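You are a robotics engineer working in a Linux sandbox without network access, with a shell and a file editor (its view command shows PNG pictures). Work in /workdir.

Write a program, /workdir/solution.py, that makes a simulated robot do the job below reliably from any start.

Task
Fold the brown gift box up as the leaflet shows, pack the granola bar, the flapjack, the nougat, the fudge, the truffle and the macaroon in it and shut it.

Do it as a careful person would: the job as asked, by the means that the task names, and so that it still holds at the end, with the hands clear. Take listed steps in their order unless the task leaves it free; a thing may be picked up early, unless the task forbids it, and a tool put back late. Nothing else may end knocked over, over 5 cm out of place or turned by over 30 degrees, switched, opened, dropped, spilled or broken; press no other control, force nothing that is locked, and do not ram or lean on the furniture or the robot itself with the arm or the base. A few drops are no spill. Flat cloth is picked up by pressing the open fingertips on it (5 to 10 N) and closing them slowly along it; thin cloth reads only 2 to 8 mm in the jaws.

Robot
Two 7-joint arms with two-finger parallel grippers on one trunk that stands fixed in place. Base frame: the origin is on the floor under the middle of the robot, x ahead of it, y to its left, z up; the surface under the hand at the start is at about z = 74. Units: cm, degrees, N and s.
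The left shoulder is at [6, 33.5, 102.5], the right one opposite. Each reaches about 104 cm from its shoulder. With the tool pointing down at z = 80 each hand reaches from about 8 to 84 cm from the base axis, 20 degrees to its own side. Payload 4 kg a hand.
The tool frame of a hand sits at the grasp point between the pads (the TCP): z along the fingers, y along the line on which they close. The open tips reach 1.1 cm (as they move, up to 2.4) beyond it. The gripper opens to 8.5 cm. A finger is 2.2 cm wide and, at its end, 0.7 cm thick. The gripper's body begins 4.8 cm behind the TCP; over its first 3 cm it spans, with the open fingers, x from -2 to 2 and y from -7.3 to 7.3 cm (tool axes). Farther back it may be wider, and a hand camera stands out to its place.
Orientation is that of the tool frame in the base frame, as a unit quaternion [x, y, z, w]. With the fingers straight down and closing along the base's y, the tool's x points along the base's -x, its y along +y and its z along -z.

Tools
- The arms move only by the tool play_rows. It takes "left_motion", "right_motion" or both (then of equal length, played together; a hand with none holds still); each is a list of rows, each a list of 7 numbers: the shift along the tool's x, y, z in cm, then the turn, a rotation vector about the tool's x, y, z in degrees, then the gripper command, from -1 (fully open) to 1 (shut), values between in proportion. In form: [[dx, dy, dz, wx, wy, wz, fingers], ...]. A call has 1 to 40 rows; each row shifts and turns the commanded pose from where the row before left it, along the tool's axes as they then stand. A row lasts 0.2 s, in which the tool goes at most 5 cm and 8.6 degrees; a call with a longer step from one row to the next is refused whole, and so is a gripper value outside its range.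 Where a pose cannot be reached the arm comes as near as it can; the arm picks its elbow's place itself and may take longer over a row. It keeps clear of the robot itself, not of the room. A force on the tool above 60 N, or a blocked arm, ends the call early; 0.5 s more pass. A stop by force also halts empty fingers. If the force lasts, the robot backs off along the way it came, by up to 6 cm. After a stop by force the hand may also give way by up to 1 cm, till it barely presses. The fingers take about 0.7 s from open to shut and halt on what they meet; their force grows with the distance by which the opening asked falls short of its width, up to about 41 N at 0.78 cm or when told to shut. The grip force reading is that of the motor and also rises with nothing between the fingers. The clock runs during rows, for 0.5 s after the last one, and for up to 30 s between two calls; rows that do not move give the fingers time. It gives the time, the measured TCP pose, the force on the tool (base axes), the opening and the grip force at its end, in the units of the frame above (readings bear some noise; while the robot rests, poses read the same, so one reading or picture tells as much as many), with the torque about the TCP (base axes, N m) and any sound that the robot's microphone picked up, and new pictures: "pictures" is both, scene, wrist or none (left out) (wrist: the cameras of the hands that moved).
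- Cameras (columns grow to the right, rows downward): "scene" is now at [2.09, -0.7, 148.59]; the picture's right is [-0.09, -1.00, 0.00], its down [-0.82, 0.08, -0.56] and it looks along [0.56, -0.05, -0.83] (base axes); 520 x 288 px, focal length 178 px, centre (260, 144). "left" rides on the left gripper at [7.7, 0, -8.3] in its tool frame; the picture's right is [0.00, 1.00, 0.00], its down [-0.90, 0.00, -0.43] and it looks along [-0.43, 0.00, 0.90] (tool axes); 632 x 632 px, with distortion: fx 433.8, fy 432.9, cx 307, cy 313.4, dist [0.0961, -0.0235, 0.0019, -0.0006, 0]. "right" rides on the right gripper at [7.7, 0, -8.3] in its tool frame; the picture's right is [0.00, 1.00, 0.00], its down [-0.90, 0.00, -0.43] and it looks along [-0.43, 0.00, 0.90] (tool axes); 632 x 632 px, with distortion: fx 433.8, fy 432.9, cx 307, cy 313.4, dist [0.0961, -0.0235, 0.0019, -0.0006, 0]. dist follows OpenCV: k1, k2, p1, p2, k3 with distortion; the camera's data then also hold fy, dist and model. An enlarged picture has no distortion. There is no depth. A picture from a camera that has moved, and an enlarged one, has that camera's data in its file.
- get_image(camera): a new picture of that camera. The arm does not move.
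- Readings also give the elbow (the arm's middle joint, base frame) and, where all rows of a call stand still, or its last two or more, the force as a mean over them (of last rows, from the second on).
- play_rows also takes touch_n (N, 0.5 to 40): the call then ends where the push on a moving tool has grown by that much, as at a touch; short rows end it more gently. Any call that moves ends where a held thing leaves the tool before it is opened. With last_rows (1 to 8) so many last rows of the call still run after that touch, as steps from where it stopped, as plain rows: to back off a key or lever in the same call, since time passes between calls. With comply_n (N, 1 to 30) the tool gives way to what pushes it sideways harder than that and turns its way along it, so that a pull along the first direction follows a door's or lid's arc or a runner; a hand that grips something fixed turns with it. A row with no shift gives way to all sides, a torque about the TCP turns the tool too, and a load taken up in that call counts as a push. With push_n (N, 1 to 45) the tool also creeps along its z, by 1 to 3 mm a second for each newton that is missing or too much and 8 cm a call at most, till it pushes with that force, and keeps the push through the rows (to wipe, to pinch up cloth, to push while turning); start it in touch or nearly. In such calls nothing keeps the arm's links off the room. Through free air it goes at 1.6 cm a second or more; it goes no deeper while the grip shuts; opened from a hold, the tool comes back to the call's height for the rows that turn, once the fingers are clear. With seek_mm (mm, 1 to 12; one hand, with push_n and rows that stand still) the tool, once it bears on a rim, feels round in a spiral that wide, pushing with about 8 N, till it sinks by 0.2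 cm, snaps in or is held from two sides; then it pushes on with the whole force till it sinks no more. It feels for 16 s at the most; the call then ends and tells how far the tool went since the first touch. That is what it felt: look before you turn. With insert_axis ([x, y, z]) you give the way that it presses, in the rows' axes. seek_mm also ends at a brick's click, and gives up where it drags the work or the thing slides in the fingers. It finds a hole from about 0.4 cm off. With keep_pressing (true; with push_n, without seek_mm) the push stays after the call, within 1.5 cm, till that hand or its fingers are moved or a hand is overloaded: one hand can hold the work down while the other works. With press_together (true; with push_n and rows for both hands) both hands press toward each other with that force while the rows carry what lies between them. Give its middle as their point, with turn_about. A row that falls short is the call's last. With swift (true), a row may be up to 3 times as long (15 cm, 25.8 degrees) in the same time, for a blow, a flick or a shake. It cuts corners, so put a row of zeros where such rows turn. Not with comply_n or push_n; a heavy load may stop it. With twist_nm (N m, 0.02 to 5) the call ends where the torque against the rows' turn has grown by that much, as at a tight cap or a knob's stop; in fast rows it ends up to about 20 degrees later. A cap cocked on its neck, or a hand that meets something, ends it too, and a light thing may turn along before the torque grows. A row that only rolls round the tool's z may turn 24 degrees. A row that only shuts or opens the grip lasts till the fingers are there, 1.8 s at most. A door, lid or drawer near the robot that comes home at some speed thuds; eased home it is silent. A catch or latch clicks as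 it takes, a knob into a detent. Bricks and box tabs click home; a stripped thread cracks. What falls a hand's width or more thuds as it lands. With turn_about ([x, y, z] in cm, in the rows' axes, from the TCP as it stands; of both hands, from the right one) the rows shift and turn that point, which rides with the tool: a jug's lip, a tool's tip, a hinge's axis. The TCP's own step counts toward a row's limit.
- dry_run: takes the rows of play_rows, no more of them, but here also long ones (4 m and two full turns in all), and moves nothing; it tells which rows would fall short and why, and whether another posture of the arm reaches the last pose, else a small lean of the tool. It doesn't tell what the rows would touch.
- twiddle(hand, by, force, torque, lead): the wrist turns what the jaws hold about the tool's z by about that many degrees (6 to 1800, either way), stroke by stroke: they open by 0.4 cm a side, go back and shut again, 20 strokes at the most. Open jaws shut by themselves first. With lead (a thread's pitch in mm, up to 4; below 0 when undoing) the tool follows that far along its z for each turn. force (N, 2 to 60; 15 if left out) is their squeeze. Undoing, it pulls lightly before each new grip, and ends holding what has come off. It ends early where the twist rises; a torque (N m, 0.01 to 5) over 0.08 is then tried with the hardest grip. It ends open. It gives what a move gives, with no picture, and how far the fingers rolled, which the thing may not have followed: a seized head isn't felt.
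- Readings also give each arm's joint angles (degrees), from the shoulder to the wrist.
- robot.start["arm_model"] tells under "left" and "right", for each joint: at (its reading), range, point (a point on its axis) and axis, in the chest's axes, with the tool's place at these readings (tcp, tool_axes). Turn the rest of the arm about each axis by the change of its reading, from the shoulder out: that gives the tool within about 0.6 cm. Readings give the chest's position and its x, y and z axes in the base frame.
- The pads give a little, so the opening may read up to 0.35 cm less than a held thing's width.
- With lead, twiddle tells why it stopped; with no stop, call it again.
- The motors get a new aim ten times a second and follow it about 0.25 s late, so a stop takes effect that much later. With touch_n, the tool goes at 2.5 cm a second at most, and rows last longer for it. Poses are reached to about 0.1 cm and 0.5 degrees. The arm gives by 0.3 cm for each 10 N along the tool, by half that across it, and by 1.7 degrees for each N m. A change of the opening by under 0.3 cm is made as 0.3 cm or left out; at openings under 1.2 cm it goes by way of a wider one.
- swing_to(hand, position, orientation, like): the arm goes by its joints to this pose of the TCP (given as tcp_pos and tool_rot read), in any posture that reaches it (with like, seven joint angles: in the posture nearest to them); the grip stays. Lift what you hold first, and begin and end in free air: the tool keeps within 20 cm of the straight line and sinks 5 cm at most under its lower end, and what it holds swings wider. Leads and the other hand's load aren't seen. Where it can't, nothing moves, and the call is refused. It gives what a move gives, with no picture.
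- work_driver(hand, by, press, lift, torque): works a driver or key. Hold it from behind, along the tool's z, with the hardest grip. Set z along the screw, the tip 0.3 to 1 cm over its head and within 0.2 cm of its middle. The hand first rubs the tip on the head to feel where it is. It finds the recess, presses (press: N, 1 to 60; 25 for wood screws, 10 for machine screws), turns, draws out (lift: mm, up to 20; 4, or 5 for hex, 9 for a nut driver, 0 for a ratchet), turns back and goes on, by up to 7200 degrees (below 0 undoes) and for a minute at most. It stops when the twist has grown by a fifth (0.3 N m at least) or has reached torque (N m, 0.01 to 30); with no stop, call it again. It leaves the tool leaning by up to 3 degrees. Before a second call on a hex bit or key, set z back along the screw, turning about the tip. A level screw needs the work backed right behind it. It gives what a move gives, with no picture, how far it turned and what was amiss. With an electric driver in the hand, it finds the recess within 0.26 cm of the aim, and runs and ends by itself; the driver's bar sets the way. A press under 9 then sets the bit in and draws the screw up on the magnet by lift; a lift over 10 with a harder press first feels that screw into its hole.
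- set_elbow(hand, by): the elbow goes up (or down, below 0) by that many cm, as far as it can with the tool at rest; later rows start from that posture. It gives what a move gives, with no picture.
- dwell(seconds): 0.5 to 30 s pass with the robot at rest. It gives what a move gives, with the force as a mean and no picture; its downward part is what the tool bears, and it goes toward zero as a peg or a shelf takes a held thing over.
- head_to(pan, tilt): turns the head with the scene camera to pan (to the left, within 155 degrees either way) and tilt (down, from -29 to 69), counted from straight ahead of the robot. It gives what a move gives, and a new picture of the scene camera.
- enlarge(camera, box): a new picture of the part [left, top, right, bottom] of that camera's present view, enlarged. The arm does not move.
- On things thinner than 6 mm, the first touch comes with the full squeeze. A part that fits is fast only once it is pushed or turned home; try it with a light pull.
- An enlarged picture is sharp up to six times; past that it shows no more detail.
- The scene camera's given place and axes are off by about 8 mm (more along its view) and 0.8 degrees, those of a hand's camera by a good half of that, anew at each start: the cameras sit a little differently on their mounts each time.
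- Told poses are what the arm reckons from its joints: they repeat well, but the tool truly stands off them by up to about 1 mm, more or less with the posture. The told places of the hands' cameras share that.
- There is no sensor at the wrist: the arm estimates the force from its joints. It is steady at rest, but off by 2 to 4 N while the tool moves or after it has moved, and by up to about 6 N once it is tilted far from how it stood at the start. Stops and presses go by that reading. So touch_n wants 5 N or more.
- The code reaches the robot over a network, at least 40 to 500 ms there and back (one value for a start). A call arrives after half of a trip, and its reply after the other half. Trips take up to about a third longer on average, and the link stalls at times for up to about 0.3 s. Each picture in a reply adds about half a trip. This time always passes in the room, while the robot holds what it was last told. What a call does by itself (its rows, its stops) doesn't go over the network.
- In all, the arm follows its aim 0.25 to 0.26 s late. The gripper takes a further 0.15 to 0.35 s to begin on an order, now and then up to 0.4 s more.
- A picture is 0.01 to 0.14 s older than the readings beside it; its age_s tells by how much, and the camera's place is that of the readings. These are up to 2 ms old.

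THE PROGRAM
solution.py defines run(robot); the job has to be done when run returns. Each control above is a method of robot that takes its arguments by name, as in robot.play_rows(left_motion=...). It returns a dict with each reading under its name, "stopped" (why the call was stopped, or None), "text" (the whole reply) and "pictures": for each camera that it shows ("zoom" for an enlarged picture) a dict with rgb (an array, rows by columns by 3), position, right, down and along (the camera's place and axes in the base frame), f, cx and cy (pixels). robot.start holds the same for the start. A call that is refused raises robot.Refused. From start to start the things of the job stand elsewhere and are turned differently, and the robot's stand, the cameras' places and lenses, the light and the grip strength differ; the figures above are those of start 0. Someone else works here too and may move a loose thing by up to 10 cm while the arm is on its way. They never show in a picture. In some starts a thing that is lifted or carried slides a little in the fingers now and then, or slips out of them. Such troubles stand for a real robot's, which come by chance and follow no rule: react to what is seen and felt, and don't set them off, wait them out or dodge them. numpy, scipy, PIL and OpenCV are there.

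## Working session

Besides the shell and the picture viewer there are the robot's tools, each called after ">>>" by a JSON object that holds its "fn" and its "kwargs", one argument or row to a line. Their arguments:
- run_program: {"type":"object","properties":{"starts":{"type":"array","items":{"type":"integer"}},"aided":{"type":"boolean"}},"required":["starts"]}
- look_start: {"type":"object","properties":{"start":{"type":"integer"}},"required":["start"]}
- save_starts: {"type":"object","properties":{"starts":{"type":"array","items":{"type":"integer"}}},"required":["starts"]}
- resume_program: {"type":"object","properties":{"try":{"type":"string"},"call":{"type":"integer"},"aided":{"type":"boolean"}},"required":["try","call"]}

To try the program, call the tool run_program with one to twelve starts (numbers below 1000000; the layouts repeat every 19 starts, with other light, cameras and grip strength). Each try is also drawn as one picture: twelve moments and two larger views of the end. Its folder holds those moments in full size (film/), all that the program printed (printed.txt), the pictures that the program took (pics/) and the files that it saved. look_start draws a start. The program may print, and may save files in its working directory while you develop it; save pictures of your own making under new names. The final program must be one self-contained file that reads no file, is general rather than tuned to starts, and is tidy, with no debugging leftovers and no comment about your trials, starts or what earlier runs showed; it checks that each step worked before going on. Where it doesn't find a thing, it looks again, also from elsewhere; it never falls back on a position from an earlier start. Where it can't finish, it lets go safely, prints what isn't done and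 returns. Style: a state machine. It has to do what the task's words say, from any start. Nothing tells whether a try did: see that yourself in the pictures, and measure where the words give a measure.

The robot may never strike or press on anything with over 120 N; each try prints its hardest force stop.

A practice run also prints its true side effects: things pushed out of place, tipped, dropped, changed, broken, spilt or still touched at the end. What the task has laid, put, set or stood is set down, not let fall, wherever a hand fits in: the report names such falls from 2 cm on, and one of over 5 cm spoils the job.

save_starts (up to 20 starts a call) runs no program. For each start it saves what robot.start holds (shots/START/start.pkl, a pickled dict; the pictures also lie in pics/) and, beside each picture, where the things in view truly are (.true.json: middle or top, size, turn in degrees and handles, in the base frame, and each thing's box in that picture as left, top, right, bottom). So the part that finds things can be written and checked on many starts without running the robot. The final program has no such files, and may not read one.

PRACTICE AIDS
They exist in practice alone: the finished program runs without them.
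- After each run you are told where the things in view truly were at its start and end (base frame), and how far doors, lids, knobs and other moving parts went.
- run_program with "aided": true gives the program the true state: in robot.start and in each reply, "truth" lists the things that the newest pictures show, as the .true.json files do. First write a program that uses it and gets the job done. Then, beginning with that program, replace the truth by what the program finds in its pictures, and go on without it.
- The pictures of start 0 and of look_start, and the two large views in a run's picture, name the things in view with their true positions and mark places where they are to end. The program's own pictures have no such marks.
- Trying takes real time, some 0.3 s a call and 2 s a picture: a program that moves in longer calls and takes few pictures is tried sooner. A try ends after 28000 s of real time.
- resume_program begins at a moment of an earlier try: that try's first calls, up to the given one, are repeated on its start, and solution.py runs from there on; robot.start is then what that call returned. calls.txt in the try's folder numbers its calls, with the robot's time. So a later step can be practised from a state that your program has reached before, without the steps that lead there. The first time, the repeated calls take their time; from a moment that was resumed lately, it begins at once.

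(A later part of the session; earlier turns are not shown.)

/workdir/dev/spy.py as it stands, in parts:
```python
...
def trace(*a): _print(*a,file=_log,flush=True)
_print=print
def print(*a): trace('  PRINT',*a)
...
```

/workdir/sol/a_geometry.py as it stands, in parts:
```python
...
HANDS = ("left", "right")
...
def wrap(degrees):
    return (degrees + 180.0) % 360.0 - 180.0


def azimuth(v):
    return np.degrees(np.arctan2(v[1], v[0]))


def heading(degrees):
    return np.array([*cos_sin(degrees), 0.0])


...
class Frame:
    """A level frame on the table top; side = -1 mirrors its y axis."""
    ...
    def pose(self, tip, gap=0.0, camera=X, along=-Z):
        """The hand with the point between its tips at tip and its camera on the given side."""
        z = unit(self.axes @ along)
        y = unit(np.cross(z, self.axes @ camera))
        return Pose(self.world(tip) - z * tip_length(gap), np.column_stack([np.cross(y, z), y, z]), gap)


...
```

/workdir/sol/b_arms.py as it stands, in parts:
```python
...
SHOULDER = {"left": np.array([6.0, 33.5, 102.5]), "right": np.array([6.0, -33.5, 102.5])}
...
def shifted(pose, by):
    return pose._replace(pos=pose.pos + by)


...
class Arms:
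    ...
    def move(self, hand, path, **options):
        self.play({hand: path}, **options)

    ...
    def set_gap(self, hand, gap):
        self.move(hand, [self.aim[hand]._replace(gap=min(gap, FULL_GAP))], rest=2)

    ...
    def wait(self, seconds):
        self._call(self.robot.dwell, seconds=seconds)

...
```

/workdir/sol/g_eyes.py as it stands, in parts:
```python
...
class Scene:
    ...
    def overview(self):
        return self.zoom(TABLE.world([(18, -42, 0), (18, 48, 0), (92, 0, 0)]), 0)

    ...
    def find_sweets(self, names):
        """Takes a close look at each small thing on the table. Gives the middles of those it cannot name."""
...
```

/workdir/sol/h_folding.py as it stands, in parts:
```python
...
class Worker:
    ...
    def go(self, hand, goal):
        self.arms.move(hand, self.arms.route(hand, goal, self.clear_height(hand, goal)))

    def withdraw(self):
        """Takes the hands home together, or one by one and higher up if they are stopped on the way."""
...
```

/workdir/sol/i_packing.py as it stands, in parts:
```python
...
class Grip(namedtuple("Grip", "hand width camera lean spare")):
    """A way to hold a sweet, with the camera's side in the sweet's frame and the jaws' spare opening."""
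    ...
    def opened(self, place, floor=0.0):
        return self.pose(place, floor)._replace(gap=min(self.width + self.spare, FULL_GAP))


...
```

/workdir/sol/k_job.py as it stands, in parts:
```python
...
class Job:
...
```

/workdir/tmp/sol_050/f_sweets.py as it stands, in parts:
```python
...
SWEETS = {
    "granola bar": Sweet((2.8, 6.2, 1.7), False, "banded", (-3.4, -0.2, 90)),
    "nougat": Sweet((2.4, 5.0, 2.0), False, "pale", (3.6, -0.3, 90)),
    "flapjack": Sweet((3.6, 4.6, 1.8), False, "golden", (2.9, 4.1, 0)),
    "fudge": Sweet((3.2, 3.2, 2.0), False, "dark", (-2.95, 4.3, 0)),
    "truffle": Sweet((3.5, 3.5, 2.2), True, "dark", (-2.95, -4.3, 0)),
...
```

View /workdir/tmp/a.png

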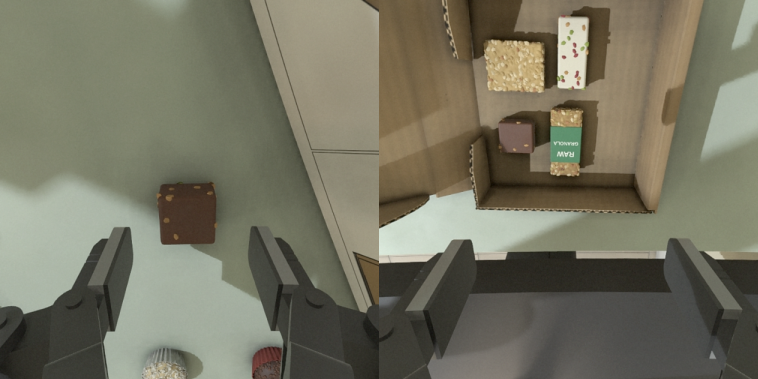

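```bash
cd /workdir && cat > dev/x3.py <<'E'
def prepare():
    def steps(self,states):
        arms,sc=self.arms,self.scene
        sc.overview(); T=dict(SPY.fresh)
        for name in ('fudge','flapjack','truffle'):
            k=T[name]; w=SWEETS[name].size[0]-.1*SWEETS[name].cupped; hand=HANDS[int(k['centre'][1]<0)]
            sc.find_sweets([name]); pl=sc.sweets[name]; place=Frame(*k['centre'][:2],pl.yaw)
            g=min((Grip(hand,w,heading(t),0,2.4) for t in (90,270)),key=lambda g:abs(wrap(azimuth(g.pose(place).rot[:,0])-azimuth(place.origin-SHOULDER[hand]))))
            self.packer.go(hand,g.opened(place))
            def rd(): return f"{arms.reading[hand+'_opening']:.2f}/{arms.reading[hand+'_finger_force']:.0f}"
            for method in 'BA':
                o=[]
                for i in range(14):
                    if method=='B':
                        arms.set_gap(hand,w+.42); arms.set_gap(hand,w+.1); t=SPY.t; arms.set_gap(hand,w-.22)
                    else: t=SPY.t; arms.set_gap(hand,w-.3)
                    o.append(rd()+f'({SPY.t-t:.1f})'); arms.set_gap(hand,w+(2.4 if method=='A' or i==13 else .8))
                trace(name,method,*o)
            self.packer.withdraw()
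    Job.step_through=steps
E
dev/mk dev/x3.py
```

```text
(no output)
```

>>> {"fn": "run_program", "kwargs": {
  "starts": [49],
  "aided": true
}}

```text
start 49: the program ran to its end; ended at 422 s after 283 calls; force stops 0; side effects: gift truffle broken; picture: runs/052_start49/film.png
truly, at the start (base frame, cm): brown gift box middle [37.5, -9.6, 74.1], turned -11.0 degrees; granola bar middle [65.8, 16.6, 74.8], turned 91.0 degrees; brown gift box inside top [37.5, -9.4, 74.3], turned -11.0 degrees; flapjack middle [64.1, 7.6, 74.9], turned -141.0 degrees; nougat middle [57.6, -5.0, 75.0], turned 98.0 degrees; fudge middle [66.5, -4.3, 75.0], turned -31.0 degrees; truffle middle [64.8, -19.8, 75.1], turned -29.0 degrees; macaroon middle [57.5, -15.5, 75.1], turned -169.0 degrees; brown gift box right lid wing middle [51.2, 9.1, 74.1], turned to 0.0 degrees (shut 90.0, open 0.0); brown gift box lid middle [41.3, 10.7, 74.1], turned to 0.0 degrees (shut 90.0, open 0.0); brown gift box lid flap middle [43.0, 20.1, 74.1], turned to 0.0 degrees (shut 90.0, open 0.0); brown gift box right back ear middle [50.3, -1.3, 74.1], turned to 0.0 degrees (shut 90.0, open 0.0); brown gift box right front ear middle [46.3, -22.2, 74.1], turned to -0.0 degrees (shut 90.0, open 0.0); brown gift box back wall middle [39.4, 0.8, 74.1], turned to -0.0 degrees (shut 90.0, open 0.0); brown gift box left lid wing middle [31.5, 12.8, 74.1], turned to 0.0 degrees (shut 90.0, open 0.0); brown gift box inner wall middle [34.5, -25.3, 74.1], turned to 0.0 degrees (shut 90.0, open 0.0)
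truly, at the end (base frame, cm): brown gift box middle [37.5, -9.6, 74.1], turned -11.0 degrees; granola bar middle [65.8, 16.6, 74.8], turned 91.0 degrees; brown gift box inside top [37.5, -9.4, 74.3], turned -11.0 degrees; flapjack middle [64.2, 7.5, 74.9], turned -142.0 degrees; nougat middle [57.6, -5.0, 75.0], turned 98.0 degrees; fudge middle [66.5, -4.2, 75.0], turned -32.0 degrees; truffle middle [64.8, -19.8, 75.1], turned -30.0 degrees; macaroon middle [57.5, -15.5, 75.1], turned -169.0 degrees; brown gift box right front ear middle [46.3, -22.2, 74.1], turned to -0.0 degrees (shut 90.0, open 0.0); brown gift box inner wall middle [34.5, -25.3, 74.1], turned to 0.0 degrees (shut 90.0, open 0.0); brown gift box wall top middle [35.0, -22.7, 74.1], turned to -0.0 degrees (shut 90.0, open 0.0); brown gift box front wall middle [35.5, -20.0, 74.1], turned to -0.0 degrees (shut 90.0, open 0.0); brown gift box lid flap middle [43.0, 20.1, 74.1], turned to 0.0 degrees (shut 90.0, open 0.0); brown gift box right side middle [48.3, -11.6, 74.1], turned to 0.0 degrees (shut 90.0, open 0.0); brown gift box left front ear middle [24.6, -18.1, 74.1], turned to -0.0 degrees (shut 90.0, open 0.0); brown gift box lid middle [41.3, 10.7, 74.1], turned to 0.0 degrees (shut 90.0, open 0.0)
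truly, parts that move: brown gift box right lid wing turns from 90 (shut) to 0 (open) degrees: 0 at the start, 0 to 0 on the way, 0 at the end; brown gift box lid turns from 90 (shut) to 0 (open) degrees: 0 at the start, 0 to 0 on the way, 0 at the end; brown gift box lid flap turns from 90 (shut) to 0 (open) degrees: 0 at the start, 0 to 0 on the way, 0 at the end; brown gift box right back ear turns from 90 (shut) to 0 (open) degrees: 0 at the start, 0 to 0 on the way, 0 at the end; brown gift box right front ear turns from 90 (shut) to 0 (open) degrees: -0 at the start, -0 to -0 on the way, -0 at the end; brown gift box back wall turns from 90 (shut) to 0 (open) degrees: -0 at the start, -0 to -0 on the way, -0 at the end; brown gift box left lid wing turns from 90 (shut) to 0 (open) degrees: 0 at the start, 0 to 0 on the way, 0 at the end; brown gift box inner wall turns from 90 (shut) to 0 (open) degrees: 0 at the start, 0 to 0 on the way, 0 at the end
```

```bash
cd /workdir && cat runs/052_start49/log.txt | cut -c1-260
```

```text
   see 8 [ 36.6  -8.8 -11.3] err [-0.89  0.74 -0.6 ]  | things 6
fudge B 3.08/3(1.2) 3.08/3(1.2) 3.08/3(1.1) 3.08/2(1.2) 3.08/4(1.2) 3.08/4(1.2) 2.97/0(2.7) 2.97/0(1.2) 2.97/0(1.2) 2.97/0(1.1) 2.97/0(1.2) 2.97/0(1.2) 2.97/0(1.2) 2.97/0(1.2)
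fudge A 2.97/0(1.8) 2.97/0(1.8) 2.97/0(1.8) 2.97/0(1.8) 2.92/1(1.6) 2.97/2(1.8) 2.97/0(1.8) 2.97/0(1.6) 2.97/0(1.8) 2.97/0(1.8) 2.92/2(1.6) 2.97/1(1.6) 2.97/0(1.8) 2.97/0(2.0)
flapjack B 3.51/4(1.2) 3.51/3(1.2) 3.32/21(1.3) 3.27/21(1.2) 3.27/21(1.3) 3.48/2(1.2) 3.43/2(1.2) 3.27/21(1.7) 3.43/2(1.2) 3.48/1(4.0) 3.43/2(1.2) 3.43/2(2.6) 3.27/20(1.4) 3.48/1(1.2)
flapjack A 3.43/3(1.6) 3.43/3(1.6) 3.43/2(3.0) 3.43/3(1.8) 3.40/3(3.1) 3.40/2(1.8) 3.40/3(1.5) 3.40/3(1.6) 3.40/3(1.6) 3.40/3(1.6) 3.40/2(2.0) 3.40/2(1.8) 3.40/3(1.8) 3.40/2(1.6)
truffle B 3.32/5(1.1) 3.32/5(1.2) 3.35/5(2.1) 3.24/0(3.6) 3.21/0(1.2) 3.21/0(1.1) 3.21/0(1.2) 3.21/0(1.2) 3.21/0(1.2) 3.21/0(1.2) 3.21/0(1.2) 3.21/0(1.1) 3.21/0(1.2) 3.21/0(1.1)
truffle A 3.13/1(1.8) 3.13/0(1.8) 3.13/0(1.6) 3.13/0(2.0) 3.16/0(1.8) 3.16/0(2.0) 3.16/0(1.6) 3.16/0(1.8) 3.16/0(1.6) 3.16/0(1.6) 3.16/0(1.8) 3.16/0(1.6) 3.16/0(1.7) 3.16/0(1.8)
  PRINT The box is folded, packed and shut.
END 283 422 
```

```bash
cd /workdir && cat > dev/x3.py <<'E'
def prepare():
    def steps(self,states):
        arms,sc=self.arms,self.scene
        sc.overview(); T=dict(SPY.fresh); f=open('grips.txt','w')
        for name in ('granola bar','nougat','flapjack','macaroon'):
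            k=T[name]; w=SWEETS[name].size[0]-.1*SWEETS[name].cupped; hand=HANDS[int(k['centre'][1]<0)]
            sc.find_sweets(list(SWEETS)); pl=sc.sweets[name]; place=Frame(*k['centre'][:2],pl.yaw)
            g=min((Grip(hand,w,heading(t),0,2.4) for t in (90,270)),key=lambda g:abs(wrap(azimuth(g.pose(place).rot[:,0])-azimuth(place.origin-SHOULDER[hand]))))
            self.packer.go(hand,g.opened(place))
            def rd(): return arms.reading[hand+'_opening'],arms.reading[hand+'_finger_force']
            for i in range(5):
                for far,sq,mov in ((2.4,.3,0),(2.4,.5,0),(.1,.5,0),(.1,.25,1),(2.4,.25,1),(2.4,.18,0),(.1,.25,0)):
                    arms.set_gap(hand,w+far); t=SPY.t; a=arms.aim[hand]._replace(gap=w-sq)
                    if mov: arms.move(hand,[shifted(a,Z*.05),a]*(1 if far<1 else 2))
                    else: arms.set_gap(hand,w-sq)
                    r=rd(); t=SPY.t-t; arms.wait(.5)
                    _print(name[:3],far,sq,mov,*r,round(t,1),*rd(),file=f,flush=True)
            arms.set_gap(hand,w+2.4); self.packer.withdraw()
    Job.step_through=steps
E
dev/mk dev/x3.py
```

```text
(no output)
```

>>> {"fn": "run_program", "kwargs": {
  "starts": [49,41,53],
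  "aided": true
}}

```text
start 49: the program ran to its end; ended at 694 s after 466 calls; force stops 0; side effects: none; picture: runs/053_start49/film.png
truly, at the start (base frame, cm): brown gift box middle [37.5, -9.6, 74.1], turned -11.0 degrees; granola bar middle [65.8, 16.6, 74.8], turned 91.0 degrees; brown gift box inside top [37.5, -9.4, 74.3], turned -11.0 degrees; flapjack middle [64.1, 7.6, 74.9], turned -141.0 degrees; nougat middle [57.6, -5.0, 75.0], turned 98.0 degrees; fudge middle [66.5, -4.3, 75.0], turned -31.0 degrees; truffle middle [64.8, -19.8, 75.1], turned -29.0 degrees; macaroon middle [57.5, -15.5, 75.1], turned -169.0 degrees; brown gift box right lid wing middle [51.2, 9.1, 74.1], turned to 0.0 degrees (shut 90.0, open 0.0); brown gift box lid middle [41.3, 10.7, 74.1], turned to 0.0 degrees (shut 90.0, open 0.0); brown gift box lid flap middle [43.0, 20.1, 74.1], turned to 0.0 degrees (shut 90.0, open 0.0); brown gift box right back ear middle [50.3, -1.3, 74.1], turned to 0.0 degrees (shut 90.0, open 0.0); brown gift box right front ear middle [46.3, -22.2, 74.1], turned to -0.0 degrees (shut 90.0, open 0.0); brown gift box back wall middle [39.4, 0.8, 74.1], turned to -0.0 degrees (shut 90.0, open 0.0); brown gift box left lid wing middle [31.5, 12.8, 74.1], turned to 0.0 degrees (shut 90.0, open 0.0); brown gift box inner wall middle [34.5, -25.3, 74.1], turned to 0.0 degrees (shut 90.0, open 0.0)
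truly, at the end (base frame, cm): brown gift box middle [37.5, -9.6, 74.1], turned -11.0 degrees; granola bar middle [65.9, 16.6, 74.8], turned 90.0 degrees; brown gift box inside top [37.5, -9.4, 74.3], turned -11.0 degrees; flapjack middle [64.1, 7.5, 74.9], turned -139.0 degrees; nougat middle [57.7, -5.1, 75.0], turned 97.0 degrees; fudge middle [66.5, -4.3, 75.0], turned -31.0 degrees; truffle middle [64.8, -19.8, 75.1], turned -29.0 degrees; macaroon middle [57.5, -15.4, 75.1], turned -170.0 degrees; brown gift box right front ear middle [46.3, -22.2, 74.1], turned to -0.0 degrees (shut 90.0, open 0.0); brown gift box inner wall middle [34.5, -25.3, 74.1], turned to 0.0 degrees (shut 90.0, open 0.0); brown gift box wall top middle [35.0, -22.7, 74.1], turned to -0.0 degrees (shut 90.0, open 0.0); brown gift box front wall middle [35.5, -20.0, 74.1], turned to -0.0 degrees (shut 90.0, open 0.0); brown gift box lid flap middle [43.0, 20.1, 74.1], turned to 0.0 degrees (shut 90.0, open 0.0); brown gift box right side middle [48.3, -11.6, 74.1], turned to 0.0 degrees (shut 90.0, open 0.0); brown gift box left front ear middle [24.6, -18.1, 74.1], turned to -0.0 degrees (shut 90.0, open 0.0); brown gift box lid middle [41.3, 10.7, 74.1], turned to 0.0 degrees (shut 90.0, open 0.0)
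truly, parts that move: brown gift box right lid wing turns from 90 (shut) to 0 (open) degrees: 0 at the start, 0 to 0 on the way, 0 at the end; brown gift box lid turns from 90 (shut) to 0 (open) degrees: 0 at the start, 0 to 0 on the way, 0 at the end; brown gift box lid flap turns from 90 (shut) to 0 (open) degrees: 0 at the start, 0 to 0 on the way, 0 at the end; brown gift box right back ear turns from 90 (shut) to 0 (open) degrees: 0 at the start, 0 to 0 on the way, 0 at the end; brown gift box right front ear turns from 90 (shut) to 0 (open) degrees: -0 at the start, -0 to -0 on the way, -0 at the end; brown gift box back wall turns from 90 (shut) to 0 (open) degrees: -0 at the start, -0 to -0 on the way, -0 at the end; brown gift box left lid wing turns from 90 (shut) to 0 (open) degrees: 0 at the start, 0 to 0 on the way, 0 at the end; brown gift box inner wall turns from 90 (shut) to 0 (open) degrees: 0 at the start, 0 to 0 on the way, 0 at the end

start 41: the program ran to its end; ended at 727 s after 451 calls; force stops 0; side effects: none; picture: runs/053_start41/film.png
truly, at the start (base frame, cm): brown gift box middle [40.7, 1.6, 74.1], turned 12.0 degrees; granola bar middle [67.7, 3.7, 74.8], turned -18.0 degrees; brown gift box inside top [40.6, 1.7, 74.3], turned 12.0 degrees; flapjack middle [60.5, -1.9, 74.9], turned 47.0 degrees; nougat middle [55.9, 21.2, 75.0], turned 107.0 degrees; fudge middle [59.7, 11.0, 75.0], turned -165.0 degrees; truffle middle [61.1, -9.6, 75.1], turned -59.0 degrees; macaroon middle [64.2, -16.8, 75.1], turned 28.0 degrees; brown gift box right lid wing middle [46.0, 24.2, 74.1], turned to 0.0 degrees (shut 90.0, open 0.0); brown gift box right back ear middle [49.2, 14.2, 74.1], turned to 0.0 degrees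 (shut 90.0, open 0.0); brown gift box lid middle [36.2, 21.7, 74.1], turned to 0.0 degrees (shut 90.0, open 0.0); brown gift box lid flap middle [34.2, 31.1, 74.1], turned to 0.0 degrees (shut 90.0, open 0.0); brown gift box back wall middle [38.4, 11.9, 74.1], turned to -0.0 degrees (shut 90.0, open 0.0); brown gift box inner wall middle [44.1, -14.1, 74.1], turned to 0.0 degrees (shut 90.0, open 0.0); brown gift box right side middle [51.5, 3.9, 74.1], turned to 0.0 degrees (shut 90.0, open 0.0); brown gift box wall top middle [43.5, -11.5, 74.1], turned to -0.0 degrees (shut 90.0, open 0.0)
truly, at the end (base frame, cm): brown gift box middle [40.7, 1.6, 74.1], turned 12.0 degrees; granola bar middle [67.7, 3.6, 74.8], turned -18.0 degrees; brown gift box inside top [40.6, 1.7, 74.3], turned 12.0 degrees; flapjack middle [60.4, -1.8, 74.9], turned 43.0 degrees; nougat middle [55.9, 21.2, 75.0], turned 108.0 degrees; fudge middle [59.7, 11.0, 75.0], turned -165.0 degrees; truffle middle [61.1, -9.6, 75.1], turned -59.0 degrees; macaroon middle [64.2, -16.7, 75.1], turned 27.0 degrees; brown gift box lid flap middle [34.2, 31.1, 74.1], turned to 0.0 degrees (shut 90.0, open 0.0); brown gift box right lid wing middle [46.0, 24.2, 74.1], turned to 0.0 degrees (shut 90.0, open 0.0); brown gift box inner wall middle [44.1, -14.1, 74.1], turned to 0.0 degrees (shut 90.0, open 0.0); brown gift box lid middle [36.2, 21.7, 74.1], turned to 0.0 degrees (shut 90.0, open 0.0); brown gift box wall top middle [43.5, -11.5, 74.1], turned to -0.0 degrees (shut 90.0, open 0.0); brown gift box front wall middle [42.9, -8.8, 74.1], turned to -0.0 degrees (shut 90.0, open 0.0); brown gift box left front ear middle [32.2, -11.3, 74.1], turned to -0.0 degrees (shut 90.0, open 0.0); brown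 gift box right back ear middle [49.2, 14.2, 74.1], turned to 0.0 degrees (shut 90.0, open 0.0)
truly, parts that move: brown gift box right lid wing turns from 90 (shut) to 0 (open) degrees: 0 at the start, 0 to 0 on the way, 0 at the end; brown gift box right back ear turns from 90 (shut) to 0 (open) degrees: 0 at the start, 0 to 0 on the way, 0 at the end; brown gift box lid turns from 90 (shut) to 0 (open) degrees: 0 at the start, 0 to 0 on the way, 0 at the end; brown gift box lid flap turns from 90 (shut) to 0 (open) degrees: 0 at the start, 0 to 0 on the way, 0 at the end; brown gift box back wall turns from 90 (shut) to 0 (open) degrees: -0 at the start, -0 to -0 on the way, -0 at the end; brown gift box inner wall turns from 90 (shut) to 0 (open) degrees: 0 at the start, 0 to 0 on the way, 0 at the end; brown gift box right side turns from 90 (shut) to 0 (open) degrees: 0 at the start, 0 to 0 on the way, 0 at the end; brown gift box wall top turns from 90 (shut) to 0 (open) degrees: -0 at the start, -0 to -0 on the way, -0 at the end

start 53: the program ran to its end; ended at 639 s after 463 calls; force stops 0; side effects: none; picture: runs/053_start53/film.png
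truly, at the start (base frame, cm): brown gift box middle [39.6, -0.1, 74.1], turned -20.0 degrees; granola bar middle [64.2, 27.6, 74.8], turned -101.0 degrees; brown gift box inside top [39.7, 0.0, 74.3], turned -20.0 degrees; flapjack middle [64.6, 7.7, 74.9], turned -40.0 degrees; nougat middle [66.8, -4.8, 75.0], turned -16.0 degrees; fudge middle [59.7, -15.2, 75.0], turned 88.0 degrees; truffle middle [53.7, -30.5, 75.1], turned 109.0 degrees; macaroon middle [61.3, -1.1, 75.1], turned 16.0 degrees; brown gift box right front ear middle [46.4, -14.0, 74.1], turned to -0.0 degrees (shut 90.0, open 0.0); brown gift box lid flap middle [49.8, 28.3, 74.1], turned to 0.0 degrees (shut 90.0, open 0.0); brown gift box lid middle [46.6, 19.3, 74.1], turned to 0.0 degrees (shut 90.0, open 0.0); brown gift box right side middle [50.0, -3.9, 74.1], turned to 0.0 degrees (shut 90.0, open 0.0); brown gift box inner wall middle [34.2, -15.2, 74.1], turned to 0.0 degrees (shut 90.0, open 0.0); brown gift box right lid wing middle [56.1, 16.2, 74.1], turned to 0.0 degrees (shut 90.0, open 0.0); brown gift box left lid wing middle [37.2, 23.0, 74.1], turned to 0.0 degrees (shut 90.0, open 0.0); brown gift box wall top middle [35.1, -12.7, 74.1], turned to -0.0 degrees (shut 90.0, open 0.0)
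truly, at the end (base frame, cm): brown gift box middle [39.6, -0.1, 74.1], turned -20.0 degrees; granola bar middle [64.3, 27.6, 74.8], turned -102.0 degrees; brown gift box inside top [39.7, 0.0, 74.3], turned -20.0 degrees; flapjack middle [64.6, 7.8, 74.9], turned -41.0 degrees; nougat middle [66.8, -4.8, 75.0], turned -15.0 degrees; fudge middle [59.7, -15.2, 75.0], turned 88.0 degrees; truffle middle [53.7, -30.5, 75.1], turned 109.0 degrees; macaroon middle [61.3, -1.0, 75.1], turned 15.0 degrees; brown gift box lid flap middle [49.8, 28.3, 74.1], turned to 0.0 degrees (shut 90.0, open 0.0); brown gift box left lid wing middle [37.2, 23.0, 74.1], turned to 0.0 degrees (shut 90.0, open 0.0); brown gift box right front ear middle [46.4, -14.0, 74.1], turned to -0.0 degrees (shut 90.0, open 0.0); brown gift box lid middle [46.6, 19.3, 74.1], turned to 0.0 degrees (shut 90.0, open 0.0); brown gift box inner wall middle [34.2, -15.2, 74.1], turned to 0.0 degrees (shut 90.0, open 0.0); brown gift box wall top middle [35.1, -12.7, 74.1], turned to -0.0 degrees (shut 90.0, open 0.0); brown gift box front wall middle [36.0, -10.1, 74.1], turned to -0.0 degrees (shut 90.0, open 0.0); brown gift box right lid wing middle [56.1, 16.2, 74.1], turned to 0.0 degrees (shut 90.0, open 0.0)
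truly, parts that move: brown gift box right front ear turns from 90 (shut) to 0 (open) degrees: -0 at the start, -0 to -0 on the way, -0 at the end; brown gift box lid flap turns from 90 (shut) to 0 (open) degrees: 0 at the start, 0 to 0 on the way, 0 at the end; brown gift box lid turns from 90 (shut) to 0 (open) degrees: 0 at the start, 0 to 0 on the way, 0 at the end; brown gift box right side turns from 90 (shut) to 0 (open) degrees: 0 at the start, 0 to 0 on the way, 0 at the end; brown gift box inner wall turns from 90 (shut) to 0 (open) degrees: 0 at the start, 0 to 0 on the way, 0 at the end; brown gift box right lid wing turns from 90 (shut) to 0 (open) degrees: 0 at the start, 0 to 0 on the way, 0 at the end; brown gift box left lid wing turns from 90 (shut) to 0 (open) degrees: 0 at the start, 0 to 0 on the way, 0 at the end; brown gift box wall top turns from 90 (shut) to 0 (open) degrees: -0 at the start, -0 to -0 on the way, -0 at the end
```

```bash
cd /workdir && tail -qn1 runs/053*/log.txt; cat > dev/gs.py <<'E'
import glob,sys,collections,numpy as np
R=collections.defaultdict(list)
for f in sorted(glob.glob(f'/workdir/runs/{sys.argv[1]}_*/grips.txt')):
    for l in open(f):
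        a=l.split(); R[tuple(a[1:4])].append((f.split('start')[1][:2]+a[0],*map(float,a[4:])))
for k,v in R.items():
    md=np.median([r[3] for r in v]); odd=[r for r in v if max(r[2],r[5])>15 or r[3]>md+.7]
    print(k,len(v),'med F',np.median([r[5] for r in v]),'t',md,'odd',len(odd),' '.join(f'{r[0]}:{r[2]:.0f},{r[5]:.0f}({r[3]})' for r in odd[:9]))
E
python3 dev/gs.py 053
```

```text
END 451 726 
END 466 694 
END 463 639 
('2.4', '0.3', '0') 60 med F 5.6 t 1.85 odd 5 49fla:3,3(3.1) 49fla:22,4(4.7) 49fla:2,3(3.0) 49fla:2,2(3.0) 53mac:29,4(2.3)
('2.4', '0.5', '0') 60 med F 10.15 t 1.9 odd 0 
('0.1', '0.5', '0') 60 med F 11.95 t 1.6 odd 0 
('0.1', '0.25', '1') 60 med F 4.1 t 1.4 odd 4 41gra:11,25(1.2) 49fla:3,2(4.0) 49fla:20,0(1.5) 49fla:20,1(1.5)
('2.4', '0.25', '1') 60 med F 3.9 t 2.0 odd 1 41nou:1,1(3.7)
('2.4', '0.18', '0') 60 med F 3.1 t 1.75 odd 6 41fla:0,0(3.0) 49gra:24,3(3.0) 49gra:3,3(3.7) 49gra:3,3(3.6) 49gra:22,3(5.0) 53fla:0,1(2.8)
('0.1', '0.25', '0') 60 med F 3.7 t 1.4 odd 4 41mac:5,5(2.1) 49fla:2,1(3.1) 49fla:2,3(2.8) 53mac:3,3(3.4)
```

```bash
cd /workdir; wc -l sol/*.py; cat dev/mk
```

```text
   96 sol/a_geometry.py
  201 sol/b_arms.py
   79 sol/c_blank.py
  108 sol/d_view.py
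  151 sol/e_boxfit.py
   67 sol/f_sweets.py
  172 sol/g_eyes.py
  327 sol/h_folding.py
  187 sol/i_packing.py
  173 sol/k_job.py
 1561 total
#!/usr/bin/env python3
# mk            -> sol + spy ; mk final -> sol only ; mk RUNDIR CALL STATE [extra.py] -> resumable ; mk extra.py
import sys,glob,pickle,py_compile,os
os.chdir('/workdir'); a=sys.argv[1:]
s=''.join(open(f).read() for f in sorted(glob.glob('sol/*.py')))
if a!=['final']:
    s+=open('dev/spy.py').read()
    if a and not a[0].endswith('.py'):
        s+='RESUME='+repr(pickle.dumps((pickle.load(open(f'runs/{a[0]}/snap.pkl','rb'))[int(a[1])],a[2])))+'\n'; a=a[3:]
    for f in a: s+=open(f).read()
open('solution.py','w').write(s); py_compile.compile('solution.py',doraise=True)
```

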